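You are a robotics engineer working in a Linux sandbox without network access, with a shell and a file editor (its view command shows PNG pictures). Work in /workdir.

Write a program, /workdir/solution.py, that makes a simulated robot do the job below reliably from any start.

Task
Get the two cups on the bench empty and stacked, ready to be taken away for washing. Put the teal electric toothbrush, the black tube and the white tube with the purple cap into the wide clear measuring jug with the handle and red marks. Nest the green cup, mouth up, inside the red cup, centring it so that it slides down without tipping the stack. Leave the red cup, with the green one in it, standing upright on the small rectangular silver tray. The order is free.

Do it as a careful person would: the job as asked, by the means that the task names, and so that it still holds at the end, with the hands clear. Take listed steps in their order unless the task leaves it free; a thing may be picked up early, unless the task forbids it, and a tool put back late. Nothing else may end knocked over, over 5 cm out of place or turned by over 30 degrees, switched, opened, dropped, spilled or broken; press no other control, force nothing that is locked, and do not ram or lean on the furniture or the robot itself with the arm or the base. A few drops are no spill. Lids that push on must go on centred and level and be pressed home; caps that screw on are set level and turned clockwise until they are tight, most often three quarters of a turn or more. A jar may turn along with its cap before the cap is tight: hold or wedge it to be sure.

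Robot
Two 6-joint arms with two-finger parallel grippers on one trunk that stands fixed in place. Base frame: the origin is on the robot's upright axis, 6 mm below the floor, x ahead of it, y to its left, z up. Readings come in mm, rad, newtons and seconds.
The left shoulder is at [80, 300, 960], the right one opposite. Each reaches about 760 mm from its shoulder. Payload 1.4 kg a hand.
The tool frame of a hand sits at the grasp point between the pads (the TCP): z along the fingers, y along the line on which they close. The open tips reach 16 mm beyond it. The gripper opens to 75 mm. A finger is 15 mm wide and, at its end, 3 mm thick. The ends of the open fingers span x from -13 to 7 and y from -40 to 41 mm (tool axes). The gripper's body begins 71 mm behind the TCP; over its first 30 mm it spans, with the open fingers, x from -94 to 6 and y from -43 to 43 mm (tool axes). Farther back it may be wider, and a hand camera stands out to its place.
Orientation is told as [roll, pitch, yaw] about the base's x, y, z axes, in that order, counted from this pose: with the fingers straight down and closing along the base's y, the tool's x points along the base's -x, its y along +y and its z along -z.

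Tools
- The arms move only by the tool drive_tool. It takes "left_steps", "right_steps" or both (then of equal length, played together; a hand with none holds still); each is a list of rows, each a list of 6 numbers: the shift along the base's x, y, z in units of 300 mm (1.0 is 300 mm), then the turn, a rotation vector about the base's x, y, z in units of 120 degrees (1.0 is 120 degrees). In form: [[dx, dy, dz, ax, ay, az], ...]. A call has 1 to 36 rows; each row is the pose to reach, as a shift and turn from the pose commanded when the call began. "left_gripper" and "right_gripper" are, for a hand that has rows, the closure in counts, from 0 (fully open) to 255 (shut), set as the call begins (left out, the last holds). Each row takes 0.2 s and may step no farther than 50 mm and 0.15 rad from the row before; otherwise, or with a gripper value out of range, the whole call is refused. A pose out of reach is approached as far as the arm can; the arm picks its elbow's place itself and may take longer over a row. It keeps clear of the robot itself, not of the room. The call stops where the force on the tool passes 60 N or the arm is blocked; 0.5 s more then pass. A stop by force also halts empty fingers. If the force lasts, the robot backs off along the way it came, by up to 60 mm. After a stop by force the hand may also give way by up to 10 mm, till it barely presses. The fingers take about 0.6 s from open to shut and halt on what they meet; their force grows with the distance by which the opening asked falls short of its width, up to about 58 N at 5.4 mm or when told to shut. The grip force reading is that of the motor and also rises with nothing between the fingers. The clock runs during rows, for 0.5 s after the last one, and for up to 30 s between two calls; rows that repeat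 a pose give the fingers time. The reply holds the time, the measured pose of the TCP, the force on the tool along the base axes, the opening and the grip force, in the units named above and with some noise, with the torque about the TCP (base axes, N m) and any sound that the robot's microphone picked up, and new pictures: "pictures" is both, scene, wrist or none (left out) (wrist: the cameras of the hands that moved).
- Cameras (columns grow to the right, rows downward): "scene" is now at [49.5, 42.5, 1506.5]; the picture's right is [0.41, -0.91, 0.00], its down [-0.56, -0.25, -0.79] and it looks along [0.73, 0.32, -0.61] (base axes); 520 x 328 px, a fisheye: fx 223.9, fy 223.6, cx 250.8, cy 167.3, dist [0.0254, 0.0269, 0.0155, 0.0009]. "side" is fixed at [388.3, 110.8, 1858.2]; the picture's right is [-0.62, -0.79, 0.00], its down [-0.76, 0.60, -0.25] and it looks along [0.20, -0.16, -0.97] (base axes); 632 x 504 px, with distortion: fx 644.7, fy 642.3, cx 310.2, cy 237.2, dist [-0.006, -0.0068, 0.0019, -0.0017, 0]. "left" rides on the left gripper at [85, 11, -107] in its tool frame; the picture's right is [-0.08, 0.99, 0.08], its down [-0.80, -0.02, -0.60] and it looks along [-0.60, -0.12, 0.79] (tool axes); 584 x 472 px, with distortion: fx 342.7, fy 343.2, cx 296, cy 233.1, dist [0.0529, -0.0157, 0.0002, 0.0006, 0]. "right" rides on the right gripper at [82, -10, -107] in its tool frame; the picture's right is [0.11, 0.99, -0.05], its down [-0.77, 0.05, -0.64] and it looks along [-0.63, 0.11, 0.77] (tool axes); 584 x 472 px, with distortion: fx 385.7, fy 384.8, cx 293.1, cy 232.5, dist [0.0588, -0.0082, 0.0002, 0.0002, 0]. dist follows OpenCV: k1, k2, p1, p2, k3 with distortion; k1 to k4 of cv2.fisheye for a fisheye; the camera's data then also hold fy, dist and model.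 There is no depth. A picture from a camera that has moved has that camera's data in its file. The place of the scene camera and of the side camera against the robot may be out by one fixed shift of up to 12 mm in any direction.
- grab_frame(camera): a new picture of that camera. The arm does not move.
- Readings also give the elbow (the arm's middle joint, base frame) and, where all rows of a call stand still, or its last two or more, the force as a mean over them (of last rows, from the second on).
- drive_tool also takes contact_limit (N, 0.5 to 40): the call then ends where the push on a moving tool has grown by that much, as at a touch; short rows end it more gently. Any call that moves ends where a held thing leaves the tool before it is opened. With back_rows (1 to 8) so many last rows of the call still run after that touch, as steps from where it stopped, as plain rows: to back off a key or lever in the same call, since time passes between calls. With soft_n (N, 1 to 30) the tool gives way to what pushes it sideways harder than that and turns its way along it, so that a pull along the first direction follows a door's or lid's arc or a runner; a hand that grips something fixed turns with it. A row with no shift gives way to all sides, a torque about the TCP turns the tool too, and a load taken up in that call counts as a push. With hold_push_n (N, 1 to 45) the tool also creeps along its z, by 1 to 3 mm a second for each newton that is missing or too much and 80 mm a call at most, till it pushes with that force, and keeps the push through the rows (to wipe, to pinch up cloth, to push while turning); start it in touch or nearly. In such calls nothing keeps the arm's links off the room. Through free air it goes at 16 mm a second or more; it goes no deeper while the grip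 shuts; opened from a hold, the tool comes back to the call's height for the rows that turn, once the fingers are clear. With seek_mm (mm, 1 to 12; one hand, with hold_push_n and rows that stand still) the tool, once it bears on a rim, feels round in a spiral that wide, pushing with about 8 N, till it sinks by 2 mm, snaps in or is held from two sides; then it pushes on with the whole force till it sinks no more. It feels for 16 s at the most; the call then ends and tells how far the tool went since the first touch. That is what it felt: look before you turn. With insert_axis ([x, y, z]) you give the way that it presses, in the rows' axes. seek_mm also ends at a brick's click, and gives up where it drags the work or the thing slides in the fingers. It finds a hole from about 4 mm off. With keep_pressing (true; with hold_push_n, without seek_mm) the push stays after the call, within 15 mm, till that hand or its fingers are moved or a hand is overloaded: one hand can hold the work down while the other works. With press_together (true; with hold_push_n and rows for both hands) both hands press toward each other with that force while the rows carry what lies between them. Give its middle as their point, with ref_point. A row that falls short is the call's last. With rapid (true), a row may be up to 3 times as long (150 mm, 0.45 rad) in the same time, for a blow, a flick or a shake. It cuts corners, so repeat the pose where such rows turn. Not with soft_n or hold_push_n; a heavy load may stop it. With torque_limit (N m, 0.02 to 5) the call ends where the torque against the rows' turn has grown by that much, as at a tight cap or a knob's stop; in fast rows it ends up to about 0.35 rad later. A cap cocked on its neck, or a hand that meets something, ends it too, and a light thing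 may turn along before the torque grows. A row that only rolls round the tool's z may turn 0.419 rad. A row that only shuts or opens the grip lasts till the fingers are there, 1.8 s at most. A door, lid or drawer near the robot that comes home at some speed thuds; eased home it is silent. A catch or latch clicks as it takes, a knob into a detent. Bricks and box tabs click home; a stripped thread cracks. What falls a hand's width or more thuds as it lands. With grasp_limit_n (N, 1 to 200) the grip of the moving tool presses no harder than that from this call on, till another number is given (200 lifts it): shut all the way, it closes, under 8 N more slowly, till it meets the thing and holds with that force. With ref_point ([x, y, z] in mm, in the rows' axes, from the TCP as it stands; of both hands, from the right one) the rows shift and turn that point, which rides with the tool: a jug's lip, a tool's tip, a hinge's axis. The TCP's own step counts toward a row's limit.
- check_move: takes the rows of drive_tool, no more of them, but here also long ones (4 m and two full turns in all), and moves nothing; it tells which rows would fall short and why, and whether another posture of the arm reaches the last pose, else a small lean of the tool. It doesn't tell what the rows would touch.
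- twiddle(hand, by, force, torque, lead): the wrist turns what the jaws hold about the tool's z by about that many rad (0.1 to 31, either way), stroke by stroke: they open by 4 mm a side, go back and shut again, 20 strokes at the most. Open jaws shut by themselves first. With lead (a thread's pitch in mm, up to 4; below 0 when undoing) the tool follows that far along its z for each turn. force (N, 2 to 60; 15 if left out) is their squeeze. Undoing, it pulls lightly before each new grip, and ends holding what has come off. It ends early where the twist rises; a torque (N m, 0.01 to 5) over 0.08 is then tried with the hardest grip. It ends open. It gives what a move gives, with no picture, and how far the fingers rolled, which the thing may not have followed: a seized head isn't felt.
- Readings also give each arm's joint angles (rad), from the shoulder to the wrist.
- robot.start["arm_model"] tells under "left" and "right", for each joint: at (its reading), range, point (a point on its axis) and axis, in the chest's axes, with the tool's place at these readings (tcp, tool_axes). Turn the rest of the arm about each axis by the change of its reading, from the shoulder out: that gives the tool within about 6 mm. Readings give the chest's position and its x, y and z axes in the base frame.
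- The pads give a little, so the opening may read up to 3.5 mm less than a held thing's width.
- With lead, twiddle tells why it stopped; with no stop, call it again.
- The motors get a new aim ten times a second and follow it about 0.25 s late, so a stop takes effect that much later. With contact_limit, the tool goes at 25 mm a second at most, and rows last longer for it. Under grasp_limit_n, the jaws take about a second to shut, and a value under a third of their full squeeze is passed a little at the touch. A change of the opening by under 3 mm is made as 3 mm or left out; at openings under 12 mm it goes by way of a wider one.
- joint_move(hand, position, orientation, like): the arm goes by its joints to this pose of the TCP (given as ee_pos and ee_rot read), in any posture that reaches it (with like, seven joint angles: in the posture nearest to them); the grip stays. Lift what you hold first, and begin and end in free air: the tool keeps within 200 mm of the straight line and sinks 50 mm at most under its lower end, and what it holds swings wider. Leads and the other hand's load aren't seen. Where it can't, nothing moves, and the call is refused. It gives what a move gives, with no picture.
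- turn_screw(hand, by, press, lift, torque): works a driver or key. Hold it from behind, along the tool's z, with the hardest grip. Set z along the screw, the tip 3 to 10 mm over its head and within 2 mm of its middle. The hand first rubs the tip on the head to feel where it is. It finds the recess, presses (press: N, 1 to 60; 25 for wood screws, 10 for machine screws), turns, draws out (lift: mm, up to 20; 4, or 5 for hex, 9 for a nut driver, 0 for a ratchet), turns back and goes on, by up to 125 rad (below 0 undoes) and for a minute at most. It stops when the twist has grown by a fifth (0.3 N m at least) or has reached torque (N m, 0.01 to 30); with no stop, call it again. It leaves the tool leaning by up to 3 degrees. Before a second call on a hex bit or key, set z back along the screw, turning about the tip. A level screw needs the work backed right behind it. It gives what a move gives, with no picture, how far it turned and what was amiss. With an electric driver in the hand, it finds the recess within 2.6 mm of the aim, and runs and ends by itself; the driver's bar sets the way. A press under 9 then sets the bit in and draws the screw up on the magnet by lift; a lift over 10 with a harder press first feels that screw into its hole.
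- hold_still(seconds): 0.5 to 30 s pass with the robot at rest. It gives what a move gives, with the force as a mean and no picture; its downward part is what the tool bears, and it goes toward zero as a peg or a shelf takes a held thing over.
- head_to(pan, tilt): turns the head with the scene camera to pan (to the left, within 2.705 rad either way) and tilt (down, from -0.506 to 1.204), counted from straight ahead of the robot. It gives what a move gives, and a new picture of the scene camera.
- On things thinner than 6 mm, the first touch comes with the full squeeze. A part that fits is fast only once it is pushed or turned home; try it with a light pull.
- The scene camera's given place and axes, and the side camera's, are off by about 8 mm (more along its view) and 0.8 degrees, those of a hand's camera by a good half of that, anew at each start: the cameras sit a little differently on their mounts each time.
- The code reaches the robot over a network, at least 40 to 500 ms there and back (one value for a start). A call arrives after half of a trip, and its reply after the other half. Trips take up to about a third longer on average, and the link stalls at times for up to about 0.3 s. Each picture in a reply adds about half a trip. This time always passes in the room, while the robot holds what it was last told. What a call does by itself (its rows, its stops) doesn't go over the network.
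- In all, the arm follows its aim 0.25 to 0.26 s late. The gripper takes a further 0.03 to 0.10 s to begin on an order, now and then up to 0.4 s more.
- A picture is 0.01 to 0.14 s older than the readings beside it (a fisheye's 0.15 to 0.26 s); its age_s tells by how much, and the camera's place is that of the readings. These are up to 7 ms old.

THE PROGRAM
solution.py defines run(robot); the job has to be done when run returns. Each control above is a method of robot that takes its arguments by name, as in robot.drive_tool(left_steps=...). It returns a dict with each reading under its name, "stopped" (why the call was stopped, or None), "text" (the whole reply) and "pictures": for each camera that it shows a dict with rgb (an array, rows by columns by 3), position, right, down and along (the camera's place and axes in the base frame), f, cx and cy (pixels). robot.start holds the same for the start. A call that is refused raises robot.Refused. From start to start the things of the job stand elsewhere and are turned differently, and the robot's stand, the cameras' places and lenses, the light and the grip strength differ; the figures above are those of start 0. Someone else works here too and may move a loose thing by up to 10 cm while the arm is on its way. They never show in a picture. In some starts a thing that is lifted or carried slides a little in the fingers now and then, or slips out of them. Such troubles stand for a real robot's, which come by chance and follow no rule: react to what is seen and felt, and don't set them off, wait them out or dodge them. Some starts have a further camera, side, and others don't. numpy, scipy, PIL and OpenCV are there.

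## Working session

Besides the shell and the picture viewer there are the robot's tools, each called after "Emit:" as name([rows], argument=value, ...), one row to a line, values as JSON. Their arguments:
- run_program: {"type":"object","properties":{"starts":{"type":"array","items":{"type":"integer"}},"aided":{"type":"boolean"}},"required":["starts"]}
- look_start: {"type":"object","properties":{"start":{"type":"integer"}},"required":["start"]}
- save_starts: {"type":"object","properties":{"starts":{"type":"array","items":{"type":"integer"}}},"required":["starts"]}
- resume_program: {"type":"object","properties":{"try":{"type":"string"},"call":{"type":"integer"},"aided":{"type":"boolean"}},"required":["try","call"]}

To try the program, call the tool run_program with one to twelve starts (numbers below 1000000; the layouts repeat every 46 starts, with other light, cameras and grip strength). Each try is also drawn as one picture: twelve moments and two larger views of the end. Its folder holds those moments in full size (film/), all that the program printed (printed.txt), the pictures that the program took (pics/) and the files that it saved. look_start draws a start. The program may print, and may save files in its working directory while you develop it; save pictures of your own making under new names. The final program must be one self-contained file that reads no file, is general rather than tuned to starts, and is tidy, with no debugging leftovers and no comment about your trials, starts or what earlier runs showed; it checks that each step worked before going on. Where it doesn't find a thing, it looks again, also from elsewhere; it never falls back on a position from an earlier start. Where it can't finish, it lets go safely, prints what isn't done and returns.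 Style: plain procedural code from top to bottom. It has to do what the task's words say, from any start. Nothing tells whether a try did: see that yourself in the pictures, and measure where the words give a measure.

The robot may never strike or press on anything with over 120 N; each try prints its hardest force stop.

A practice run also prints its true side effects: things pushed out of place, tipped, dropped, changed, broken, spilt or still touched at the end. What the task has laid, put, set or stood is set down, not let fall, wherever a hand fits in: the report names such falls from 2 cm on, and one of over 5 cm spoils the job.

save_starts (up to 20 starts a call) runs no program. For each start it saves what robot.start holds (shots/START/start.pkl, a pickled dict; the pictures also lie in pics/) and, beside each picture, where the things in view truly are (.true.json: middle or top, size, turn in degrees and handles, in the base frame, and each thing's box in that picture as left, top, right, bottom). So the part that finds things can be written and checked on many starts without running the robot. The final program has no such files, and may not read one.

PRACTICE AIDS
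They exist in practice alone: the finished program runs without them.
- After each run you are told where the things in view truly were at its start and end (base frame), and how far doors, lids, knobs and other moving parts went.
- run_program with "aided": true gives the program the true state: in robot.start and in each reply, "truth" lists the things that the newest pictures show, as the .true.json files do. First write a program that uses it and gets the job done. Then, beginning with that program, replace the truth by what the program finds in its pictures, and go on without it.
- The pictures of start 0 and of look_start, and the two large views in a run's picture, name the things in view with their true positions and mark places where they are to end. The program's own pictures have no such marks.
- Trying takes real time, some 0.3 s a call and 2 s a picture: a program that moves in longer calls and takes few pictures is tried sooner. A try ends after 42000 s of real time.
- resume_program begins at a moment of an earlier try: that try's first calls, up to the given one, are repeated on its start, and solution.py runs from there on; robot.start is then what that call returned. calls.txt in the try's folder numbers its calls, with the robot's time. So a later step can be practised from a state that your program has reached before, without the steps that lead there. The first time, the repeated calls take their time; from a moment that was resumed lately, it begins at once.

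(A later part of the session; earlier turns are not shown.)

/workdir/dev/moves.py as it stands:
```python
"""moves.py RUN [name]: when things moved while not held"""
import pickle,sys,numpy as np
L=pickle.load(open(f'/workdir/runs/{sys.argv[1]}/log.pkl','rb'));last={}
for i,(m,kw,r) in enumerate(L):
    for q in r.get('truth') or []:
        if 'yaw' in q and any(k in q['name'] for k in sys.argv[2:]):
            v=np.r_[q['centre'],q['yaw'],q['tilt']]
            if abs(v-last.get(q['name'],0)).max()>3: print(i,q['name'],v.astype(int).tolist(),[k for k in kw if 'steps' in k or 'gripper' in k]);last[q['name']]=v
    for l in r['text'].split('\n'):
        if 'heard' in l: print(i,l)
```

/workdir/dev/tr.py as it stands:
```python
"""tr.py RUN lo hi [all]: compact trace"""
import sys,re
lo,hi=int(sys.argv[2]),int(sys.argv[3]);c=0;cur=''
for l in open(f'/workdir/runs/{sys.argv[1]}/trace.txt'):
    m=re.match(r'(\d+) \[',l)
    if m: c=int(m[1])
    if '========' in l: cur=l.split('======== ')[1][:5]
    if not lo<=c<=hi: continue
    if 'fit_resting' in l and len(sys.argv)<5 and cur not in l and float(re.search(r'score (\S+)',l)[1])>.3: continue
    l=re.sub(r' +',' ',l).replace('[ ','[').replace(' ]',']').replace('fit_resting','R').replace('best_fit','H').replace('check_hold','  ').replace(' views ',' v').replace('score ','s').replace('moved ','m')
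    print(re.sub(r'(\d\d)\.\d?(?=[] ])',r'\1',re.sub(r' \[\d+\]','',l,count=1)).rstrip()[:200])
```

Emit:
run_program(starts=[9,10,11,12,13,14,15,16,18,19,21,22], aided=true)

```text
start 9: the program ran to its end; ended at 895 s after 332 calls; force stops 0; side effects: none; picture: runs/020_start9/film.png
truly, at the start (base frame, mm): electric toothbrush middle [524.0, 35.0, 928.0], turned 112.0 degrees; measuring jug middle [645.0, -143.0, 892.0], turned -85.0 degrees; face wash tube middle [642.0, 33.0, 919.0], turned 76.0 degrees; hair gel tube middle [556.0, -180.0, 882.0], turned 9.0 degrees; rinse mug middle [524.0, 35.0, 862.0], turned 112.0 degrees; red cup middle [642.0, 33.0, 867.0], turned 76.0 degrees; jewellery tray middle [634.0, 199.0, 827.0], turned 149.0 degrees; silver locket middle [555.0, 490.0, 825.0], turned 96.0 degrees; polish drawer middle [579.0, 410.0, 697.0], slid to 0.0 (shut 0.0, open 240.0); toothbrush head middle [531.0, 38.0, 1024.0], turned to 0.0 degrees (shut 0.0, open 360.0); wide middle drawer middle [629.0, -90.0, 716.0], slid to 0.0 (shut 0.0, open 240.0); water beaker middle [763.0, 373.0, 884.0], turned 96.0 degrees; lipstick cap middle [748.0, -172.0, 870.0], turned -106.0 degrees; lipstick middle [748.0, -172.0, 853.0], turned -106.0 degrees; brush drawer middle [579.0, 410.0, 547.0], slid to 0.0 (shut 0.0, open 240.0); red nail tips middle [823.0, -266.0, 833.0], turned -84.0 degrees
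truly, at the end (base frame, mm): electric toothbrush middle [661.0, -126.0, 927.0], turned 121.0 degrees; measuring jug middle [645.0, -143.0, 892.0], turned -85.0 degrees; face wash tube middle [630.0, -146.0, 918.0], turned 138.0 degrees; hair gel tube middle [634.0, -108.0, 886.0], turned 29.0 degrees; rinse mug middle [633.0, 198.0, 871.0], turned 143.0 degrees; red cup middle [633.0, 198.0, 871.0], turned 103.0 degrees; jewellery tray middle [634.0, 199.0, 827.0], turned 149.0 degrees; gold bangle middle [564.0, 411.0, 824.0], turned 96.0 degrees; toothbrush head middle [668.0, -122.0, 1023.0], turned to 0.0 degrees (shut 0.0, open 360.0); silver locket middle [555.0, 490.0, 825.0], turned 96.0 degrees; toothbrush button middle [676.0, -117.0, 918.0], slid to -0.0 (shut 0.0, open 3.0)
truly, parts that move: polish drawer slides from 0 (shut) to 240 (open) mm: 0 at the start, 0 to 0 on the way, 0 at the end; toothbrush head turns from 0 (shut) to 360 (open) degrees: 0 at the start, 0 to 0 on the way, 0 at the end; wide middle drawer slides from 0 (shut) to 240 (open) mm: 0 at the start, 0 to 0 on the way, 0 at the end; brush drawer slides from 0 (shut) to 240 (open) mm: 0 at the start, 0 to 0 on the way, 0 at the end; roller drawer slides from 0 (shut) to 240 (open) mm: 0 at the start, 0 to 0 on the way, 0 at the end; toothbrush button slides from 0 (shut) to 3 (open) mm: -0 at the start, -0 to -0 on the way, -0 at the end; hair dryer switch turns from 0 (shut) to 50 (open) degrees: -0 at the start, -0 to -0 on the way, -0 at the end; wax heat dial turns from 0 (shut) to 140 (open) degrees: 0 at the start, 0 to 0 on the way, 0 at the end
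Done.

start 10: the program ran to its end; ended at 2679 s after 694 calls; force stops 0; side effects: water jug tipped; spilled 301 ml or g; spilled 24 ml, which were soaked up; water jug was pushed out of place; something was spilt; picture: runs/020_start10/film.png
truly, at the start (base frame, mm): electric toothbrush middle [538.0, -21.0, 937.0], turned 86.0 degrees; measuring jug middle [641.0, -313.0, 901.0], turned -103.0 degrees; face wash tube middle [674.0, -41.0, 928.0], turned 106.0 degrees; hair gel tube middle [499.0, -186.0, 891.0], turned 129.0 degrees; rinse mug middle [538.0, -21.0, 871.0], turned 86.0 degrees; red cup middle [674.0, -41.0, 876.0], turned 106.0 degrees; jewellery tray middle [636.0, 154.0, 836.0], turned 19.0 degrees; gold bangle middle [632.0, 315.0, 833.0], turned 87.0 degrees; nail polish cap middle [582.0, 257.0, 725.0], turned -85.0 degrees; nail polish cap middle [587.0, 304.0, 725.0], turned -98.0 degrees; nail polish cap middle [588.0, 343.0, 725.0], turned -95.0 degrees; nail polish cap middle [581.0, 217.0, 725.0], turned -88.0 degrees; silver locket middle [636.0, 395.0, 834.0], turned 87.0 degrees; wide middle drawer middle [578.0, -188.0, 725.0], slid to 38.7 (shut 0.0, open 240.0); nail polish cap middle [592.0, 384.0, 725.0], turned -103.0 degrees; polish drawer middle [605.0, 314.0, 707.0], slid to 41.8 (shut 0.0, open 240.0)
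truly, at the end (base frame, mm): electric toothbrush middle [538.0, -21.0, 937.0], turned 87.0 degrees; measuring jug middle [640.0, -313.0, 901.0], turned -103.0 degrees; face wash tube middle [622.0, -282.0, 927.0], turned 63.0 degrees; hair gel tube middle [503.0, 256.0, 842.0], turned -111.0 degrees; rinse mug middle [538.0, -21.0, 871.0], turned 86.0 degrees; red cup middle [634.0, 150.0, 880.0], turned 133.0 degrees; jewellery tray middle [636.0, 154.0, 836.0], turned 19.0 degrees; toothbrush head middle [545.0, -22.0, 1033.0], turned to 0.0 degrees (shut 0.0, open 360.0); gold bangle middle [619.0, 325.0, 833.0], turned 94.0 degrees; toothbrush button middle [555.0, -23.0, 928.0], slid to -0.0 (shut 0.0, open 3.0); silver locket middle [636.0, 395.0, 834.0], turned 87.0 degrees; lipstick cap middle [728.0, -377.0, 880.0], turned -82.0 degrees; wide middle drawer middle [578.0, -188.0, 725.0], slid to 38.7 (shut 0.0, open 240.0); water beaker middle [736.0, 289.0, 864.0], turned 100.0 degrees; lipstick middle [728.0, -377.0, 862.0], turned -82.0 degrees; polish drawer middle [605.0, 314.0, 707.0], slid to 41.8 (shut 0.0, open 240.0)
truly, parts that move: wide middle drawer slides from 0 (shut) to 240 (open) mm: 38.7 at the start, 38.7 to 38.7 on the way, 38.7 at the end; polish drawer slides from 0 (shut) to 240 (open) mm: 41.8 at the start, 41.8 to 41.8 on the way, 41.8 at the end; toothbrush head turns from 0 (shut) to 360 (open) degrees: 0 at the start, 0 to 0 on the way, 0 at the end; toothbrush button slides from 0 (shut) to 3 (open) mm: -0 at the start, -0 to -0 on the way, -0 at the end; wax heat dial turns from 0 (shut) to 140 (open) degrees: 0 at the start, 0 to 0 on the way, 0 at the end; hair dryer switch turns from 0 (shut) to 50 (open) degrees: -0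 at the start, -0 to -0 on the way, -0 at the end; ultrasonic cleaner lid turns from 0 (shut) to 100 (open) degrees: -0 at the start, -0 to -0 on the way, -0 at the end; cleaner start button slides from 0 (shut) to 3 (open) mm: -0 at the start, -0 to -0 on the way, -0 at the end
Trouble: the toothbrush doesn't go in @193
Trouble: the left arm finds no free way @203
Trouble: the left arm finds no free way @205
Trouble: the left arm finds no free way @207
Trouble: the left arm finds no free way @209
Trouble: the left arm finds no free way @211
Trouble: the jug can't be found @298
Trouble: the left arm: out of reach @336
Trouble: the left arm: out of reach @339
Trouble: the left arm: out of reach @342
Trouble: not seen where expected: white tube @476
Trouble: not seen where expected: white tube @639
Trouble: the left arm: out of reach @640
Not done: the white tube in the jug, the toothbrush in the jug, the green cup in the red cup

start 11: the program ran to its end; ended at 958 s after 361 calls; force stops 0; side effects: hair gel tube broken; picture: runs/020_start11/film.png
truly, at the start (base frame, mm): electric toothbrush middle [553.0, 41.0, 926.0], turned 100.0 degrees; measuring jug middle [671.0, -161.0, 890.0], turned 91.0 degrees; face wash tube middle [664.0, 18.0, 917.0], turned 80.0 degrees; hair gel tube middle [543.0, -143.0, 880.0], turned 33.0 degrees; rinse mug middle [553.0, 41.0, 860.0], turned 100.0 degrees; red cup middle [664.0, 18.0, 865.0], turned 80.0 degrees; jewellery tray middle [600.0, 219.0, 825.0], turned 163.0 degrees; gold bangle middle [612.0, 457.0, 822.0], turned 91.0 degrees; silver locket middle [611.0, 537.0, 823.0], turned 91.0 degrees; toothbrush head middle [561.0, 42.0, 1022.0], turned to 0.0 degrees (shut 0.0, open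 360.0); polish drawer middle [627.0, 454.0, 695.0], slid to 0.0 (shut 0.0, open 240.0); wide middle drawer middle [633.0, -48.0, 714.0], slid to 0.0 (shut 0.0, open 240.0); roller drawer middle [641.0, -550.0, 695.0], slid to 0.0 (shut 0.0, open 240.0); water beaker middle [809.0, 326.0, 882.0], turned 91.0 degrees; lipstick cap middle [774.0, -124.0, 869.0], turned -124.0 degrees; lipstick middle [774.0, -124.0, 851.0], turned -124.0 degrees
truly, at the end (base frame, mm): electric toothbrush middle [676.0, -153.0, 916.0], turned 135.0 degrees; measuring jug middle [670.0, -161.0, 890.0], turned 91.0 degrees; face wash tube middle [693.0, -185.0, 916.0], turned 67.0 degrees; hair gel tube middle [657.0, -143.0, 884.0], turned 27.0 degrees; rinse mug middle [602.0, 219.0, 869.0], turned 117.0 degrees; red cup middle [602.0, 218.0, 869.0], turned 117.0 degrees; jewellery tray middle [600.0, 218.0, 825.0], turned 163.0 degrees; gold bangle middle [612.0, 457.0, 822.0], turned 91.0 degrees; toothbrush head middle [711.0, -106.0, 993.0], turned to -3.2 degrees (shut 0.0, open 360.0); silver locket middle [611.0, 537.0, 823.0], turned 91.0 degrees
truly, parts that move: toothbrush head turns from 0 (shut) to 360 (open) degrees: 0 at the start, -3.2 to 0 on the way, -3.2 at the end; polish drawer slides from 0 (shut) to 240 (open) mm: 0 at the start, 0 to 0 on the way, 0 at the end; wide middle drawer slides from 0 (shut) to 240 (open) mm: 0 at the start, 0 to 0 on the way, 0 at the end; roller drawer slides from 0 (shut) to 240 (open) mm: 0 at the start, 0 to 0 on the way, 0 at the end; toothbrush button slides from 0 (shut) to 3 (open) mm: -0 at the start, -0 to -0 on the way, -0 at the end; wax heat dial turns from 0 (shut) to 140 (open) degrees: 0 at the start, 0 to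 0 on the way, 0 at the end; hair dryer switch turns from 0 (shut) to 50 (open) degrees: -0 at the start, -0 to -0 on the way, -0 at the end
Trouble: the white tube doesn't go in @91
Trouble: not seen where expected: toothbrush @222
Done.

start 12: the program ran to its end; ended at 1433 s after 523 calls; force stops 0; side effects: none; picture: runs/020_start12/film.png
truly, at the start (base frame, mm): electric toothbrush middle [539.0, 30.0, 938.0], turned 101.0 degrees; measuring jug middle [566.0, -249.0, 902.0], turned -173.0 degrees; face wash tube middle [650.0, 14.0, 930.0], turned 73.0 degrees; hair gel tube middle [545.0, -89.0, 892.0], turned 92.0 degrees; rinse mug middle [539.0, 30.0, 872.0], turned 101.0 degrees; red cup middle [650.0, 14.0, 877.0], turned 73.0 degrees; jewellery tray middle [594.0, 156.0, 838.0], turned 6.0 degrees; gold bangle middle [623.0, 346.0, 835.0], turned 86.0 degrees; silver locket middle [628.0, 426.0, 836.0], turned 86.0 degrees; polish drawer middle [638.0, 342.0, 708.0], slid to 0.0 (shut 0.0, open 240.0); wide middle drawer middle [568.0, -157.0, 726.0], slid to 37.8 (shut 0.0, open 240.0); toothbrush head middle [547.0, 32.0, 1035.0], turned to 0.0 degrees (shut 0.0, open 360.0); brush drawer middle [638.0, 342.0, 558.0], slid to 0.0 (shut 0.0, open 240.0); water beaker middle [815.0, 297.0, 895.0], turned 86.0 degrees; lipstick cap middle [748.0, -288.0, 881.0], turned -94.0 degrees; lipstick middle [748.0, -288.0, 863.0], turned -94.0 degrees
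truly, at the end (base frame, mm): electric toothbrush middle [573.0, -215.0, 937.0], turned 45.0 degrees; measuring jug middle [566.0, -249.0, 902.0], turned -173.0 degrees; face wash tube middle [558.0, -252.0, 929.0], turned 132.0 degrees; hair gel tube middle [600.0, -242.0, 896.0], turned 77.0 degrees; rinse mug middle [602.0, 155.0, 899.0], turned 108.0 degrees; red cup middle [602.0, 156.0, 881.0], turned 90.0 degrees; jewellery tray middle [596.0, 154.0, 838.0], turned 6.0 degrees; toothbrush head middle [578.0, -221.0, 1034.0], turned to 0.0 degrees (shut 0.0, open 360.0); gold bangle middle [623.0, 346.0, 835.0], turned 86.0 degrees; silver locket middle [628.0, 426.0, 836.0], turned 86.0 degrees; lipstick cap middle [748.0, -288.0, 881.0], turned -94.0 degrees; wide middle drawer middle [568.0, -157.0, 726.0], slid to 37.8 (shut 0.0, open 240.0)
truly, parts that move: polish drawer slides from 0 (shut) to 240 (open) mm: 0 at the start, 0 to 0 on the way, 0 at the end; wide middle drawer slides from 0 (shut) to 240 (open) mm: 37.8 at the start, 37.8 to 37.8 on the way, 37.8 at the end; toothbrush head turns from 0 (shut) to 360 (open) degrees: 0 at the start, 0 to 0 on the way, 0 at the end; brush drawer slides from 0 (shut) to 240 (open) mm: 0 at the start, 0 to 0 on the way, 0 at the end; toothbrush button slides from 0 (shut) to 3 (open) mm: -0 at the start, -0 to -0 on the way, -0 at the end; roller drawer slides from 0 (shut) to 240 (open) mm: 26.8 at the start, 26.8 to 26.8 on the way, 26.8 at the end; hair dryer switch turns from 0 (shut) to 50 (open) degrees: -0 at the start, -0 to -0 on the way, -0 at the end; wax heat dial turns from 0 (shut) to 140 (open) degrees: 0 at the start, 0 to 0 on the way, 0 at the end
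Trouble: not seen where expected: toothbrush @299
Trouble: the green cup doesn't go in @360
Trouble: the green cup can't be found @446
Not done: the green cup in the red cup

start 13: the program ran to its end; ended at 1248 s after 453 calls; force stops 0; side effects: none; picture: runs/020_start13/film.png
truly, at the start (base frame, mm): electric toothbrush middle [569.0, -48.0, 936.0], turned 75.0 degrees; measuring jug middle [585.0, -326.0, 900.0], turned -91.0 degrees; face wash tube middle [703.0, -123.0, 927.0], turned 82.0 degrees; hair gel tube middle [516.0, -137.0, 890.0], turned 89.0 degrees; rinse mug middle [569.0, -48.0, 870.0], turned 75.0 degrees; red cup middle [703.0, -123.0, 875.0], turned 82.0 degrees; jewellery tray middle [578.0, 141.0, 835.0], turned -35.0 degrees; gold bangle middle [623.0, 325.0, 832.0], turned 86.0 degrees; silver locket middle [629.0, 405.0, 833.0], turned 86.0 degrees; wide middle drawer middle [600.0, -180.0, 724.0], slid to 0.0 (shut 0.0, open 240.0); polish drawer middle [638.0, 321.0, 705.0], slid to 0.0 (shut 0.0, open 240.0); lipstick cap middle [696.0, -352.0, 879.0], turned -112.0 degrees; lipstick middle [696.0, -352.0, 861.0], turned -112.0 degrees; toothbrush head middle [576.0, -50.0, 1032.0], turned to 0.0 degrees (shut 0.0, open 360.0); wax tin middle [785.0, -217.0, 860.0], turned -103.0 degrees; brush drawer middle [638.0, 321.0, 555.0], slid to 0.0 (shut 0.0, open 240.0)
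truly, at the end (base frame, mm): electric toothbrush middle [579.0, -282.0, 935.0], turned 39.0 degrees; measuring jug middle [585.0, -326.0, 900.0], turned -91.0 degrees; face wash tube middle [572.0, -320.0, 926.0], turned 135.0 degrees; hair gel tube middle [609.0, -306.0, 894.0], turned 93.0 degrees; rinse mug middle [561.0, 155.0, 879.0], turned 112.0 degrees; red cup middle [561.0, 155.0, 879.0], turned 108.0 degrees; jewellery tray middle [581.0, 146.0, 835.0], turned -35.0 degrees; toothbrush head middle [584.0, -288.0, 1031.0], turned to 0.1 degrees (shut 0.0, open 360.0); gold bangle middle [623.0, 325.0, 832.0], turned 86.0 degrees; silver locket middle [629.0, 405.0, 833.0], turned 86.0 degrees; lipstick cap middle [696.0, -352.0, 879.0], turned -112.0 degrees; lipstick middle [696.0, -352.0, 861.0], turned -112.0 degrees
truly, parts that move: wide middle drawer slides from 0 (shut) to 240 (open) mm: 0 at the start, 0 to 0 on the way, 0 at the end; polish drawer slides from 0 (shut) to 240 (open) mm: 0 at the start, 0 to 0 on the way, 0 at the end; toothbrush head turns from 0 (shut) to 360 (open) degrees: 0 at the start, 0 to 0.1 on the way, 0.1 at the end; brush drawer slides from 0 (shut) to 240 (open) mm: 0 at the start, 0 to 0 on the way, 0 at the end; toothbrush button slides from 0 (shut) to 3 (open) mm: -0 at the start, -0 to -0 on the way, -0 at the end; hair dryer switch turns from 0 (shut) to 50 (open) degrees: -0 at the start, -0 to -0 on the way, -0 at the end; wax heat dial turns from 0 (shut) to 140 (open) degrees: 0 at the start, 0 to 0 on the way, 0 at the end; roller heater switch turns from 0 (shut) to 50 (open) degrees: -0 at the start, -0 to -0 on the way, -0 at the end
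Done.

start 14: the program ran to its end; ended at 958 s after 327 calls; force stops 0; side effects: none; picture: runs/020_start14/film.png
truly, at the start (base frame, mm): electric toothbrush middle [526.0, -15.0, 920.0], turned 83.0 degrees; measuring jug middle [620.0, -183.0, 884.0], turned -91.0 degrees; face wash tube middle [666.0, -28.0, 912.0], turned 106.0 degrees; hair gel tube middle [508.0, -241.0, 874.0], turned -42.0 degrees; rinse mug middle [526.0, -15.0, 854.0], turned 83.0 degrees; red cup middle [666.0, -28.0, 859.0], turned 106.0 degrees; jewellery tray middle [598.0, 209.0, 820.0], turned 7.0 degrees; gold bangle middle [612.0, 350.0, 817.0], turned 89.0 degrees; silver locket middle [613.0, 430.0, 818.0], turned 89.0 degrees; polish drawer middle [627.0, 347.0, 690.0], slid to 0.0 (shut 0.0, open 240.0); wide middle drawer middle [615.0, -155.0, 708.0], slid to 0.0 (shut 0.0, open 240.0); toothbrush head middle [533.0, -16.0, 1017.0], turned to 0.0 degrees (shut 0.0, open 360.0); lipstick cap middle [737.0, -226.0, 863.0], turned -119.0 degrees; lipstick middle [737.0, -226.0, 845.0], turned -119.0 degrees; red nail tips middle [786.0, -354.0, 825.0], turned -91.0 degrees; water beaker middle [805.0, 298.0, 877.0], turned 89.0 degrees
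truly, at the end (base frame, mm): electric toothbrush middle [609.0, -138.0, 919.0], turned 67.0 degrees; measuring jug middle [620.0, -183.0, 884.0], turned -91.0 degrees; face wash tube middle [596.0, -172.0, 911.0], turned 129.0 degrees; hair gel tube middle [634.0, -168.0, 878.0], turned -88.0 degrees; rinse mug middle [599.0, 205.0, 863.0], turned 116.0 degrees; red cup middle [600.0, 205.0, 863.0], turned 151.0 degrees; jewellery tray middle [598.0, 208.0, 820.0], turned 7.0 degrees; toothbrush head middle [616.0, -141.0, 1016.0], turned to 0.0 degrees (shut 0.0, open 360.0); toothbrush button middle [625.0, -145.0, 911.0], slid to -0.0 (shut 0.0, open 3.0); gold bangle middle [612.0, 350.0, 817.0], turned 89.0 degrees; silver locket middle [613.0, 430.0, 818.0], turned 89.0 degrees; lipstick cap middle [737.0, -226.0, 863.0], turned -119.0 degrees
truly, parts that move: polish drawer slides from 0 (shut) to 240 (open) mm: 0 at the start, 0 to 0 on the way, 0 at the end; wide middle drawer slides from 0 (shut) to 240 (open) mm: 0 at the start, 0 to 0 on the way, 0 at the end; toothbrush head turns from 0 (shut) to 360 (open) degrees: 0 at the start, 0 to 0 on the way, 0 at the end; extractor timer turns from 0 (shut) to 180 (open) degrees: 0 at the start, 0 to 0 on the way, 0 at the end; toothbrush button slides from 0 (shut) to 3 (open) mm: -0 at the start, -0 to -0 on the way, -0 at the end; hair dryer switch turns from 0 (shut) to 50 (open) degrees: -0 at the start, -0 to -0 on the way, -0 at the end; wax heat dial turns from 0 (shut) to 140 (open) degrees: 0 at the start, 0 to 0 on the way, 0 at the end
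Done.

start 15: the program ran to its end; ended at 816 s after 318 calls; force stops 0; side effects: none; picture: runs/020_start15/film.png
truly, at the start (base frame, mm): electric toothbrush middle [544.0, -25.0, 936.0], turned 91.0 degrees; measuring jug middle [665.0, -267.0, 900.0], turned -82.0 degrees; face wash tube middle [655.0, -5.0, 928.0], turned 92.0 degrees; hair gel tube middle [596.0, -145.0, 890.0], turned 2.0 degrees; rinse mug middle [544.0, -25.0, 871.0], turned 91.0 degrees; red cup middle [655.0, -5.0, 876.0], turned 92.0 degrees; jewellery tray middle [625.0, 298.0, 836.0], turned -106.0 degrees; gold bangle middle [626.0, 439.0, 833.0], turned 88.0 degrees; polish drawer middle [604.0, 437.0, 706.0], slid to 36.9 (shut 0.0, open 240.0); hair roller middle [566.0, -504.0, 702.0], turned -87.0 degrees; silver locket middle [628.0, 519.0, 834.0], turned 88.0 degrees; hair roller middle [557.0, -553.0, 700.0], turned -92.0 degrees; toothbrush head middle [551.0, -25.0, 1033.0], turned to 0.0 degrees (shut 0.0, open 360.0); roller drawer middle [570.0, -568.0, 706.0], slid to 42.0 (shut 0.0, open 240.0); wide middle drawer middle [626.0, -67.0, 724.0], slid to 0.0 (shut 0.0, open 240.0); lipstick cap middle [742.0, -172.0, 879.0], turned -52.0 degrees
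truly, at the end (base frame, mm): electric toothbrush middle [680.0, -242.0, 935.0], turned 41.0 degrees; measuring jug middle [665.0, -266.0, 900.0], turned -82.0 degrees; face wash tube middle [648.0, -261.0, 927.0], turned 141.0 degrees; hair gel tube middle [653.0, -224.0, 894.0], turned 45.0 degrees; rinse mug middle [624.0, 299.0, 880.0], turned 124.0 degrees; red cup middle [624.0, 299.0, 880.0], turned 121.0 degrees; jewellery tray middle [625.0, 297.0, 836.0], turned -107.0 degrees; toothbrush head middle [685.0, -248.0, 1032.0], turned to 0.0 degrees (shut 0.0, open 360.0); gold bangle middle [626.0, 439.0, 833.0], turned 88.0 degrees; silver locket middle [628.0, 519.0, 834.0], turned 88.0 degrees; lipstick cap middle [742.0, -172.0, 879.0], turned -52.0 degrees
truly, parts that move: polish drawer slides from 0 (shut) to 240 (open) mm: 36.9 at the start, 36.9 to 36.9 on the way, 36.9 at the end; toothbrush head turns from 0 (shut) to 360 (open) degrees: 0 at the start, 0 to 0 on the way, 0 at the end; roller drawer slides from 0 (shut) to 240 (open) mm: 42 at the start, 42 to 42 on the way, 42 at the end; wide middle drawer slides from 0 (shut) to 240 (open) mm: 0 at the start, 0 to 0 on the way, 0 at the end; toothbrush button slides from 0 (shut) to 3 (open) mm: -0 at the start, -0 to -0 on the way, -0 at the end; hair dryer switch turns from 0 (shut) to 50 (open) degrees: -0 at the start, -0 to -0 on the way, -0 at the end; wax heat dial turns from 0 (shut) to 140 (open) degrees: 0 at the start, 0 to 0 on the way, 0 at the end; cleaner start button slides from 0 (shut) to 3 (open) mm: -0 at the start, -0 to -0 on the way, -0 at the end
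Done.

start 16: the program ran to its end; ended at 907 s after 348 calls; force stops 0; side effects: none; picture: runs/020_start16/film.png
truly, at the start (base frame, mm): electric toothbrush middle [548.0, 91.0, 937.0], turned 110.0 degrees; measuring jug middle [660.0, -107.0, 901.0], turned 68.0 degrees; face wash tube middle [642.0, 83.0, 928.0], turned 74.0 degrees; hair gel tube middle [538.0, -93.0, 891.0], turned 34.0 degrees; rinse mug middle [548.0, 91.0, 871.0], turned 110.0 degrees; red cup middle [642.0, 83.0, 876.0], turned 74.0 degrees; jewellery tray middle [595.0, 268.0, 836.0], turned 147.0 degrees; gold bangle middle [595.0, 468.0, 833.0], turned 92.0 degrees; toothbrush button middle [565.0, 97.0, 928.0], slid to -0.0 (shut 0.0, open 3.0); hair roller middle [584.0, -430.0, 700.0], turned -84.0 degrees; toothbrush head middle [555.0, 94.0, 1033.0], turned to 0.0 degrees (shut 0.0, open 360.0); polish drawer middle [576.0, 464.0, 706.0], slid to 34.3 (shut 0.0, open 240.0); silver locket middle [592.0, 547.0, 834.0], turned 92.0 degrees; hair roller middle [587.0, -478.0, 701.0], turned -83.0 degrees; hair roller middle [581.0, -527.0, 700.0], turned -88.0 degrees; roller drawer middle [596.0, -541.0, 706.0], slid to 47.4 (shut 0.0, open 240.0)
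truly, at the end (base frame, mm): electric toothbrush middle [595.0, -180.0, 936.0], turned 58.0 degrees; measuring jug middle [631.0, -175.0, 901.0], turned 68.0 degrees; face wash tube middle [630.0, -163.0, 927.0], turned -40.0 degrees; hair gel tube middle [626.0, -210.0, 895.0], turned -1.0 degrees; rinse mug middle [594.0, 266.0, 880.0], turned 121.0 degrees; red cup middle [593.0, 266.0, 880.0], turned 123.0 degrees; jewellery tray middle [595.0, 268.0, 836.0], turned 147.0 degrees; toothbrush head middle [602.0, -184.0, 1032.0], turned to 0.0 degrees (shut 0.0, open 360.0); toothbrush button middle [611.0, -189.0, 927.0], slid to -0.0 (shut 0.0, open 3.0); gold bangle middle [595.0, 468.0, 833.0], turned 92.0 degrees; silver locket middle [592.0, 547.0, 834.0], turned 92.0 degrees
truly, parts that move: toothbrush button slides from 0 (shut) to 3 (open) mm: -0 at the start, -0 to -0 on the way, -0 at the end; toothbrush head turns from 0 (shut) to 360 (open) degrees: 0 at the start, 0 to 0 on the way, 0 at the end; polish drawer slides from 0 (shut) to 240 (open) mm: 34.3 at the start, 34.3 to 34.3 on the way, 34.3 at the end; roller drawer slides from 0 (shut) to 240 (open) mm: 47.4 at the start, 47.4 to 47.4 on the way, 47.4 at the end; wide middle drawer slides from 0 (shut) to 240 (open) mm: 0 at the start, 0 to 0 on the way, 0 at the end; hair dryer switch turns from 0 (shut) to 50 (open) degrees: -0 at the start, -0 to -0 on the way, -0 at the end; roller heater switch turns from 0 (shut) to 50 (open) degrees: -0 at the start, -0 to -0 on the way, -0 at the end
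Trouble: not seen where expected: jug @62
Done.

start 18: the program ran to its end; ended at 864 s after 340 calls; force stops 0; side effects: none; picture: runs/020_start18/film.png
truly, at the start (base frame, mm): electric toothbrush middle [564.0, 96.0, 932.0], turned 101.0 degrees; measuring jug middle [589.0, -158.0, 896.0], turned 151.0 degrees; face wash tube middle [689.0, 105.0, 924.0], turned 108.0 degrees; hair gel tube middle [581.0, 12.0, 886.0], turned -39.0 degrees; rinse mug middle [564.0, 96.0, 866.0], turned 101.0 degrees; red cup middle [689.0, 105.0, 871.0], turned 108.0 degrees; jewellery tray middle [670.0, 246.0, 832.0], turned -122.0 degrees; gold bangle middle [620.0, 431.0, 829.0], turned 90.0 degrees; toothbrush head middle [572.0, 98.0, 1029.0], turned to 0.0 degrees (shut 0.0, open 360.0); silver locket middle [621.0, 510.0, 830.0], turned 90.0 degrees; polish drawer middle [636.0, 428.0, 702.0], slid to 0.0 (shut 0.0, open 240.0); wide middle drawer middle [634.0, -75.0, 720.0], slid to 0.0 (shut 0.0, open 240.0); roller drawer middle [606.0, -577.0, 702.0], slid to 27.8 (shut 0.0, open 240.0); lipstick cap middle [785.0, -195.0, 875.0], turned -90.0 degrees; lipstick middle [785.0, -195.0, 857.0], turned -90.0 degrees; lip pencil middle [577.0, 317.0, 520.0], turned -90.0 degrees
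truly, at the end (base frame, mm): electric toothbrush middle [596.0, -180.0, 931.0], turned 109.0 degrees; measuring jug middle [589.0, -158.0, 896.0], turned 151.0 degrees; face wash tube middle [580.0, -149.0, 923.0], turned 47.0 degrees; hair gel tube middle [620.0, -156.0, 890.0], turned -69.0 degrees; rinse mug middle [673.0, 243.0, 875.0], turned 67.0 degrees; red cup middle [673.0, 242.0, 875.0], turned 139.0 degrees; jewellery tray middle [671.0, 245.0, 832.0], turned -121.0 degrees; toothbrush head middle [604.0, -177.0, 1028.0], turned to 0.0 degrees (shut 0.0, open 360.0); gold bangle middle [620.0, 431.0, 829.0], turned 90.0 degrees; silver locket middle [621.0, 510.0, 830.0], turned 90.0 degrees
truly, parts that move: toothbrush head turns from 0 (shut) to 360 (open) degrees: 0 at the start, 0 to 0 on the way, 0 at the end; polish drawer slides from 0 (shut) to 240 (open) mm: 0 at the start, 0 to 0 on the way, 0 at the end; wide middle drawer slides from 0 (shut) to 240 (open) mm: 0 at the start, 0 to 0 on the way, 0 at the end; roller drawer slides from 0 (shut) to 240 (open) mm: 27.8 at the start, 27.8 to 27.8 on the way, 27.8 at the end; toothbrush button slides from 0 (shut) to 3 (open) mm: -0 at the start, -0 to -0 on the way, -0 at the end; hair dryer switch turns from 0 (shut) to 50 (open) degrees: -0 at the start, -0 to -0 on the way, -0 at the end; wax heat dial turns from 0 (shut) to 140 (open) degrees: 0 at the start, 0 to 0 on the way, 0 at the end; roller heater switch turns from 0 (shut) to 50 (open) degrees: -0 at the start, -0 to -0 on the way, -0 at the end
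Trouble: not seen where expected: green cup @255
Done.

start 19: the program ran to its end; ended at 833 s after 324 calls; force stops 0; side effects: none; picture: runs/020_start19/film.png
truly, at the start (base frame, mm): electric toothbrush middle [509.0, -28.0, 928.0], turned 80.0 degrees; measuring jug middle [599.0, -268.0, 892.0], turned -169.0 degrees; face wash tube middle [637.0, -52.0, 919.0], turned 73.0 degrees; hair gel tube middle [538.0, -130.0, 882.0], turned -57.0 degrees; rinse mug middle [509.0, -28.0, 862.0], turned 80.0 degrees; red cup middle [637.0, -52.0, 867.0], turned 73.0 degrees; jewellery tray middle [629.0, 124.0, 827.0], turned -49.0 degrees; gold bangle middle [562.0, 435.0, 824.0], turned 92.0 degrees; silver locket middle [559.0, 515.0, 825.0], turned 92.0 degrees; hair roller middle [504.0, -461.0, 691.0], turned -92.0 degrees; polish drawer middle [577.0, 433.0, 697.0], slid to 0.0 (shut 0.0, open 240.0); toothbrush button middle [527.0, -32.0, 919.0], slid to -0.0 (shut 0.0, open 3.0); toothbrush head middle [517.0, -30.0, 1024.0], turned to 0.0 degrees (shut 0.0, open 360.0); hair roller middle [560.0, -510.0, 693.0], turned -83.0 degrees; wide middle drawer middle [595.0, -69.0, 716.0], slid to 0.0 (shut 0.0, open 240.0); red nail tips middle [738.0, -293.0, 833.0], turned -122.0 degrees
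truly, at the end (base frame, mm): electric toothbrush middle [598.0, -238.0, 927.0], turned 65.0 degrees; measuring jug middle [599.0, -268.0, 892.0], turned -169.0 degrees; face wash tube middle [592.0, -274.0, 918.0], turned 131.0 degrees; hair gel tube middle [627.0, -261.0, 886.0], turned -106.0 degrees; rinse mug middle [631.0, 121.0, 871.0], turned 98.0 degrees; red cup middle [631.0, 121.0, 871.0], turned 97.0 degrees; jewellery tray middle [629.0, 124.0, 827.0], turned -49.0 degrees; toothbrush head middle [605.0, -241.0, 1023.0], turned to 0.0 degrees (shut 0.0, open 360.0); toothbrush button middle [614.0, -246.0, 918.0], slid to -0.0 (shut 0.0, open 3.0); gold bangle middle [562.0, 435.0, 824.0], turned 92.0 degrees; silver locket middle [559.0, 515.0, 825.0], turned 92.0 degrees; lipstick cap middle [731.0, -208.0, 870.0], turned -100.0 degrees
truly, parts that move: polish drawer slides from 0 (shut) to 240 (open) mm: 0 at the start, 0 to 0 on the way, 0 at the end; toothbrush button slides from 0 (shut) to 3 (open) mm: -0 at the start, -0 to -0 on the way, -0 at the end; toothbrush head turns from 0 (shut) to 360 (open) degrees: 0 at the start, 0 to 0 on the way, 0 at the end; wide middle drawer slides from 0 (shut) to 240 (open) mm: 0 at the start, 0 to 0 on the way, 0 at the end; roller drawer slides from 0 (shut) to 240 (open) mm: 45.9 at the start, 45.9 to 45.9 on the way, 45.9 at the end; hair dryer switch turns from 0 (shut) to 50 (open) degrees: -0 at the start, -0 to -0 on the way, -0 at the end; cleaner start button slides from 0 (shut) to 3 (open) mm: -0 at the start, -0 to -0 on the way, -0 at the end; roller heater switch turns from 0 (shut) to 50 (open) degrees: -0 at the start, -0 to -0 on the way, -0 at the end
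Trouble: not seen where expected: white tube @172
Done.

start 21: the program ran to its end; ended at 876 s after 263 calls; force stops 0; side effects: laundry jug was pushed out of place; picture: runs/020_start21/film.png
truly, at the start (base frame, mm): electric toothbrush middle [529.0, -32.0, 928.0], turned 91.0 degrees; measuring jug middle [665.0, -304.0, 892.0], turned -174.0 degrees; face wash tube middle [639.0, -10.0, 919.0], turned 80.0 degrees; hair gel tube middle [604.0, -126.0, 882.0], turned -60.0 degrees; rinse mug middle [529.0, -32.0, 862.0], turned 91.0 degrees; red cup middle [639.0, -10.0, 867.0], turned 80.0 degrees; jewellery tray middle [623.0, 152.0, 827.0], turned -4.0 degrees; gold bangle middle [569.0, 430.0, 824.0], turned 94.0 degrees; silver locket middle [563.0, 510.0, 825.0], turned 94.0 degrees; polish drawer middle [584.0, 429.0, 697.0], slid to 0.0 (shut 0.0, open 240.0); toothbrush head middle [536.0, -32.0, 1024.0], turned to 0.0 degrees (shut 0.0, open 360.0); lipstick cap middle [731.0, -211.0, 871.0], turned -60.0 degrees; lipstick middle [731.0, -211.0, 853.0], turned -60.0 degrees; wide middle drawer middle [620.0, -73.0, 716.0], slid to 0.0 (shut 0.0, open 240.0); water beaker middle [774.0, 297.0, 884.0], turned 94.0 degrees; brush drawer middle [584.0, 429.0, 547.0], slid to 0.0 (shut 0.0, open 240.0)
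truly, at the end (base frame, mm): electric toothbrush middle [764.0, -308.0, 927.0], turned 97.0 degrees; measuring jug middle [746.0, -337.0, 892.0], turned -161.0 degrees; face wash tube middle [639.0, -10.0, 919.0], turned 80.0 degrees; hair gel tube middle [737.0, -335.0, 886.0], turned -93.0 degrees; rinse mug middle [529.0, -32.0, 862.0], turned 91.0 degrees; red cup middle [639.0, -10.0, 867.0], turned 80.0 degrees; jewellery tray middle [623.0, 152.0, 827.0], turned -4.0 degrees; gold bangle middle [569.0, 430.0, 824.0], turned 94.0 degrees; silver locket middle [563.0, 510.0, 825.0], turned 94.0 degrees; toothbrush head middle [772.0, -307.0, 1023.0], turned to 0.0 degrees (shut 0.0, open 360.0); lipstick cap middle [731.0, -211.0, 871.0], turned -60.0 degrees
truly, parts that move: polish drawer slides from 0 (shut) to 240 (open) mm: 0 at the start, 0 to 0 on the way, 0 at the end; toothbrush head turns from 0 (shut) to 360 (open) degrees: 0 at the start, 0 to 0 on the way, 0 at the end; wide middle drawer slides from 0 (shut) to 240 (open) mm: 0 at the start, 0 to 0 on the way, 0 at the end; brush drawer slides from 0 (shut) to 240 (open) mm: 0 at the start, 0 to 0 on the way, 0 at the end; roller drawer slides from 0 (shut) to 240 (open) mm: 0 at the start, 0 to 0 on the way, 0 at the end; toothbrush button slides from 0 (shut) to 3 (open) mm: -0 at the start, -0 to -0 on the way, -0 at the end; hair dryer switch turns from 0 (shut) to 50 (open) degrees: -0 at the start, -0 to -0 on the way, -0 at the end; roller heater switch turns from 0 (shut) to 50 (open) degrees: -0 at the start, -0 to -0 on the way, -0 at the end
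Trouble: the jug can't be found @83
Trouble: not seen where expected: jug @96
Trouble: not seen where expected: jug @113
Not done: the black tube in the jug, the red cup in the tray, the green cup in the red cup

start 22: the program ran to its end; ended at 859 s after 327 calls; force stops 0; side effects: none; picture: runs/020_start22/film.png
truly, at the start (base frame, mm): electric toothbrush middle [541.0, 15.0, 934.0], turned 109.0 degrees; measuring jug middle [658.0, -251.0, 898.0], turned 150.0 degrees; face wash tube middle [669.0, 38.0, 926.0], turned 86.0 degrees; hair gel tube middle [693.0, -121.0, 888.0], turned -84.0 degrees; rinse mug middle [541.0, 15.0, 868.0], turned 109.0 degrees; red cup middle [669.0, 38.0, 873.0], turned 86.0 degrees; jewellery tray middle [667.0, 182.0, 834.0], turned 114.0 degrees; gold bangle middle [584.0, 401.0, 831.0], turned 96.0 degrees; silver locket middle [576.0, 480.0, 832.0], turned 96.0 degrees; polish drawer middle [599.0, 400.0, 704.0], slid to 0.0 (shut 0.0, open 240.0); toothbrush head middle [549.0, 17.0, 1031.0], turned to 0.0 degrees (shut 0.0, open 360.0); wide middle drawer middle [649.0, -100.0, 722.0], slid to 0.0 (shut 0.0, open 240.0); water beaker middle [786.0, 343.0, 891.0], turned 96.0 degrees; brush drawer middle [599.0, 400.0, 554.0], slid to 0.0 (shut 0.0, open 240.0); lipstick cap middle [776.0, -160.0, 877.0], turned -119.0 degrees; lipstick middle [776.0, -160.0, 859.0], turned -119.0 degrees
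truly, at the end (base frame, mm): electric toothbrush middle [654.0, -275.0, 933.0], turned 113.0 degrees; measuring jug middle [658.0, -251.0, 898.0], turned 150.0 degrees; face wash tube middle [656.0, -235.0, 925.0], turned 48.0 degrees; hair gel tube middle [690.0, -252.0, 892.0], turned -86.0 degrees; rinse mug middle [673.0, 179.0, 895.0], turned 132.0 degrees; red cup middle [672.0, 180.0, 877.0], turned 114.0 degrees; jewellery tray middle [667.0, 182.0, 834.0], turned 114.0 degrees; toothbrush head middle [661.0, -272.0, 1030.0], turned to 0.0 degrees (shut 0.0, open 360.0); gold bangle middle [584.0, 401.0, 831.0], turned 96.0 degrees; silver locket middle [576.0, 480.0, 832.0], turned 96.0 degrees
truly, parts that move: polish drawer slides from 0 (shut) to 240 (open) mm: 0 at the start, 0 to 0 on the way, 0 at the end; toothbrush head turns from 0 (shut) to 360 (open) degrees: 0 at the start, 0 to 0 on the way, 0 at the end; wide middle drawer slides from 0 (shut) to 240 (open) mm: 0 at the start, 0 to 0 on the way, 0 at the end; brush drawer slides from 0 (shut) to 240 (open) mm: 0 at the start, 0 to 0 on the way, 0 at the end; toothbrush button slides from 0 (shut) to 3 (open) mm: -0 at the start, -0 to -0 on the way, -0 at the end; hair dryer switch turns from 0 (shut) to 50 (open) degrees: -0 at the start, -0 to -0 on the way, -0 at the end; wax heat dial turns from 0 (shut) to 140 (open) degrees: 0 at the start, 0 to 0 on the way, 0 at the end; cleaner start button slides from 0 (shut) to 3 (open) mm: -0 at the start, -0 to -0 on the way, -0 at the end
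Trouble: the green cup doesn't go in @282
Trouble: the left arm: out of reach @322
Not done: the green cup in the red cup
```

```bash
cd /workdir; python3 dev/tr.py 020_start10 0 205 | cut -c1-150 | head -90; python3 dev/moves.py 020_start10 "hair gel" beaker bangle measuring | head -60
```

```text
50 calibrate 2023
50 H red c [672 -42 874] tilt 0.0 err [-1.2 -1.4 -1.9] ttilt 0 s0.43 m46 v18
50 R red c [673 -42 873] tilt 0.0 err [-0.9 -1.5 -2.7] ttilt 0 s0.43 m2.1 v18
50 R green [538 -21 868] tilt 0.0 err [0.6 -0.5 -2.1] ttilt 0 s0.37 m1.5 v18
50 R black [672 -41 926] tilt 0.0 err [-1.1 -0.7 -1.6] ttilt 0 dyaw -0 s0.63 m8.5 v18
50 R tooth [537 -21 934] tilt 0.0 err [-0.1 -0.2 -2.3] ttilt 0 s0.69 m1.4 v18
50 R white [498 -185 890] tilt 0.0 err [-0.6 0.1 -0.9] ttilt 0 dyaw -1 s0.69 m1.4 v18
50 R jug [809 296 896] tilt 0.0 err [165 595 -5.] ttilt 0 s0.27 m118 v18
50 R tray [637 151 833] tilt 0.0 err [1. -2.8 -2.9] ttilt 0 s0.61 m1.4 v18
50 survey bench 826 gauge [-0.2 -1. -2.4]
83 R jug [815 293 895] tilt 0.0 err [171 594 -3.5] ttilt 0 s0.31 m23 v13
83 plan_move ======== white tube left cost 46 width 11 [498 -185 944] h-52 p80 stop None
84 set_fingers left 33 -> 32 F 0.1
93 R white [499 -185 889] tilt 0.0 err [0.3 1.8 0.5] ttilt 0 dyaw -1 s0.66 m1.4 v3
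97 R white [497 -186 888] tilt 0.0 err [-1.2 0.9 0.3] ttilt 0 dyaw -1 s0.58 m1.8 v2
100 set_fingers left 0 -> 6.8 F 32.8
101 glide left miss [1. -1.7 6.8] [-0.9 -0.7 -0.1] lead [0. -0.5 -0.3 -1.1 0. 0.] F [-0.2, -0.8, -2.6]
102 settle left miss [0.3 -1.3 3.3] [-0.4 -0.3 -0.2] lead [0. -0.4 -0.2 -0.9 -0. 0.] F [1.0, -0.2, 0.4]
104 H white [502 -188 920] tilt 2.9 err [2.3 0.9 -1.9] ttilt 1 dyaw -2 s0.52 m6.5 v2
104    False gap 6.8 hold [-0.2 -1. 117] h-180 p79
109 travel left miss [-1.1 -1.2 13] [0.4 -1.7 -0.1] lead [0. -0.4 -0.2 -0.9 -0. 0.] F [-1.0, -0.4, 1.3]
114 H white [783 275 1061] tilt 18 err [1. 2. -0.9] ttilt 19 dyaw 2 s0.55 m4.4 v3
114    True gap 6.8 hold [0.3 0.6 117] h178 p80
115 travel left miss [-1.5 -0.3 10] [0.1 -1.2 0.2] lead [0. -0.4 -0.2 -0.9 -0. 0.] F [-7.0, -0.7, -0.8]
116 glide left miss [-1.3 -0.2 10] [0.1 -1.3 0.2] lead [0. -0.4 -0.2 -0.9 -0. 0.] F [0.5, -0.9, 2.6]
120 H white [785 274 1041] tilt 17 err [2.2 2. -2.3] ttilt 18 dyaw 3 s0.49 m2.1 v2
120    False gap 6.8 hold [0.3 0.6 117] h178 p80
120 R jug [819 295 897] tilt 0.0 err [175 595 -1.3] ttilt 0 s0.29 m2.8 v2
121 glide left miss [1. 0. 10] [0.2 -1.6 -0.] lead [0. -0.1 -0.2 -0.5 0. -0.] F [-7.0, -0.5, -1.0]
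126 H white [791 276 999] tilt 10 err [1. 1.1 -2.] ttilt 11 dyaw 2 s0.45 m1.1 v2
126    False gap 6.8 hold [0.3 0.6 117] h178 p80
126 R jug [819 295 897] tilt 0.0 err [175 596 -1.4] ttilt 0 s0.30 m2.2 v2
134 H white [804 274 923] tilt 3.3 err [2.7 -1.2 -6.7] ttilt 1 dyaw 3 s0.34 m8.8 v2
134    False gap 6.8 hold [0.3 0.6 117] h178 p80
134 R jug [813 295 899] tilt 0.0 err [169 595 1.3] ttilt 0 s0.27 m4.7 v2
136 set_fingers left 16 -> 15 F 0.1
140 R white [801 271 891] tilt 0.0 err [-0.1 -2.1 -1.8] ttilt 0 dyaw -3 s0.50 m4.0 v2
140 plan_move ======== toothbrush left cost 11 width 8 [537 -21 994] h-8 p100 stop None
141 set_fingers left 30 -> 29 F 0.0
150 R tooth [539 -21 934] tilt 0.0 err [1.9 1.1 -0.5] ttilt 0 s0.55 m2.0 v3
154 R tooth [540 -20 934] tilt 0.0 err [2.4 1.2 -0.4] ttilt 0 s0.44 m0.6 v2
157 set_fingers left 0 -> 6.8 F 45.6
158 settle left miss [-0.1 -0.1 -2.6] [0. 0.3 -0.2] lead [0. -0.5 -0.3 -1.1 0. 0.] F [0.0, 0.2, -3.0]
160 H tooth [540 -21 1033] tilt 0.3 err [2.2 1.6 1.1] ttilt 0 s0.49 m0.6 v2
160    False gap 6.8 hold [-0.6 -0.8 161] h-8 p100
170 H tooth [794 306 1090] tilt 1.0 err [2. 2.7 -2.1] ttilt 1 s0.53 m3.8 v3
170    True gap 6.8 hold [0.3 -1.2 164] h-8 p100
170 R jug [821 297 895] tilt 0.0 err [177 597 -2.7] ttilt 0 s0.29 m4.7 v3
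172 glide left miss [1.8 -0.2 -9.2] [0.2 1.1 -0.2] lead [0. -0.5 -0.3 -1.1 0. 0.] F [10.0, 0.0, 0.4]
178 settle left miss [-1.6 0.5 6.4] [-0.1 -0.8 0.] lead [0. -0.8 -0.3 -2. -0.1 -0.1] F [-11.2, 0.0, -3.2]
180 H tooth [799 302 1087] tilt 2.1 err [3.1 2.7 -5.] ttilt 1 s0.43 m4.0 v2
180    False gap 6.8 hold [0.3 -1.2 164] h-8 p100
181 glide left miss [-1.2 -1.6 9.5] [-0.5 -1.6 -0.3] lead [0. -0.8 -0.3 -2. -0.1 -0.1] F [4.8, -0.6, 0.0]
187 settle left miss [-0.3 -1.2 -2.6] [-0. 0.2 -0.] lead [0.2 -0.5 -0.4 -1. -0.5 0.5] F [-5.3, -0.3, -2.6]
189 H tooth [799 301 1024] tilt 1.3 err [2.8 4.2 -3.4] ttilt 1 s0.43 m4.6 v2
189    False gap 6.8 hold [0.3 -1.2 164] h-8 p100
190 glide left miss [-0.1 0.8 21] [-0. -2.4 0.1] lead [0.2 -0.5 -0.4 -1. -0.5 0.5] F [-2.3, -0.6, 2.8]
190 settle left miss [-0.1 0.8 21] [-0. -2.4 0.1] lead [0.2 -0.5 -0.4 -1. -0.5 0.5] F [-2.3, -0.6, 2.8]
192 H tooth [810 305 953] tilt 11 err [12 6.7 -9.8] ttilt 3 s0.30 m27 v2
192    False gap 6.8 hold [0.3 -1.2 164] h-8 p100
193 glide left miss [-0.1 4.5 -4.4] [0.4 0.8 0.9] lead [0.2 -0.5 -0.4 -1. -0.5 0.5] F [-10.7, -1.0, -3.1]
Trouble: the toothbrush doesn't go in @193
196 travel left miss [0.3 5.2 -4.7] [0.5 1. 0.9] lead [0.2 -0.5 -0.4 -1. -0.5 0.5] F [-3.4, -0.3, -1.4]
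200 H tooth [797 307 1088] tilt 1.1 err [1.6 2.9 -1.5] ttilt 2 s0.58 m2.0 v3
200    True gap 6.8 hold [0.4 -1.3 163] h-9 p100
200 R jug [827 294 896] tilt 0.0 err [183 594 -2.1] ttilt 0 s0.29 m6.4 v3
Trouble: the left arm finds no free way @203
Trouble: the left arm finds no free way @205
0 measuring jug [641, -313, 901, -103, 0] []
0 hair gel tube [499, -186, 891, 129, 0] []
0 gold bangle [632, 315, 833, 87, 0] []
101 hair gel tube [500, -189, 927, 128, 2] ['left_steps']
108 hair gel tube [678, 83, 942, 153, 13] ['left_steps']
108 water beaker [825, 281, 893, 87, 0] ['left_steps']
109 hair gel tube [783, 274, 1065, 169, 19] ['left_steps']
116 hair gel tube [783, 274, 1056, 168, 19] ['left_steps']
117 hair gel tube [783, 274, 1047, 167, 18] ['left_steps']
121 hair gel tube [794, 276, 1013, 168, 13] ['left_steps']
123 hair gel tube [792, 276, 1005, 168, 12] ['left_steps']
127 hair gel tube [803, 278, 936, 169, 2] ['left_steps']
127 water beaker [819, 281, 895, 86, 2] ['left_steps']
130 hair gel tube [802, 277, 925, 168, 1] ['left_steps']
131 water beaker [813, 281, 893, 86, 0] ['left_steps']
132 hair gel tube [802, 277, 933, 168, 1] ['left_steps']
135 hair gel tube [801, 276, 920, 168, 1] ['left_steps']
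136 hair gel tube [802, 275, 896, 164, 0] ['left_steps', 'left_gripper']
190 hair gel tube [810, 265, 897, 165, 5] ['left_steps']
193 hair gel tube [808, 271, 896, 172, 0] ['left_steps']
193 water beaker [808, 284, 893, 87, 0] ['left_steps']
468 hair gel tube [858, 259, 959, -148, 56] ['left_steps']
468 water beaker [829, 280, 900, 83, 16] ['left_steps']
477 hair gel tube [861, 266, 960, -147, 55] ['left_steps', 'left_gripper']
477 water beaker [829, 284, 900, 81, 16] ['left_steps', 'left_gripper']
478 hair gel tube [816, 269, 961, -155, 44] ['left_steps']
478 water beaker [807, 288, 893, 79, 0] ['left_steps']
479 hair gel tube [809, 283, 898, -155, 19] ['left_steps', 'left_gripper']
637 hair gel tube [857, 286, 959, -116, 53] ['left_steps']
637 water beaker [823, 290, 899, 79, 14] ['left_steps']
643 hair gel tube [701, 303, 961, -167, 24] ['left_steps']
643 water beaker [722, 302, 900, 49, 32] ['left_steps']
644 hair gel tube [558, 262, 846, -81, 91] ['left_steps']
644 water beaker [719, 286, 866, 102, 87] ['left_steps']
644 gold bangle [624, 323, 835, 90, 3] ['left_steps']
645 hair gel tube [502, 260, 842, -105, 103] []
645 water beaker [736, 290, 864, 100, 88] []
645 gold bangle [619, 325, 833, 94, 0] []
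646 hair gel tube [503, 256, 842, -111, 95] ['left_steps']
```

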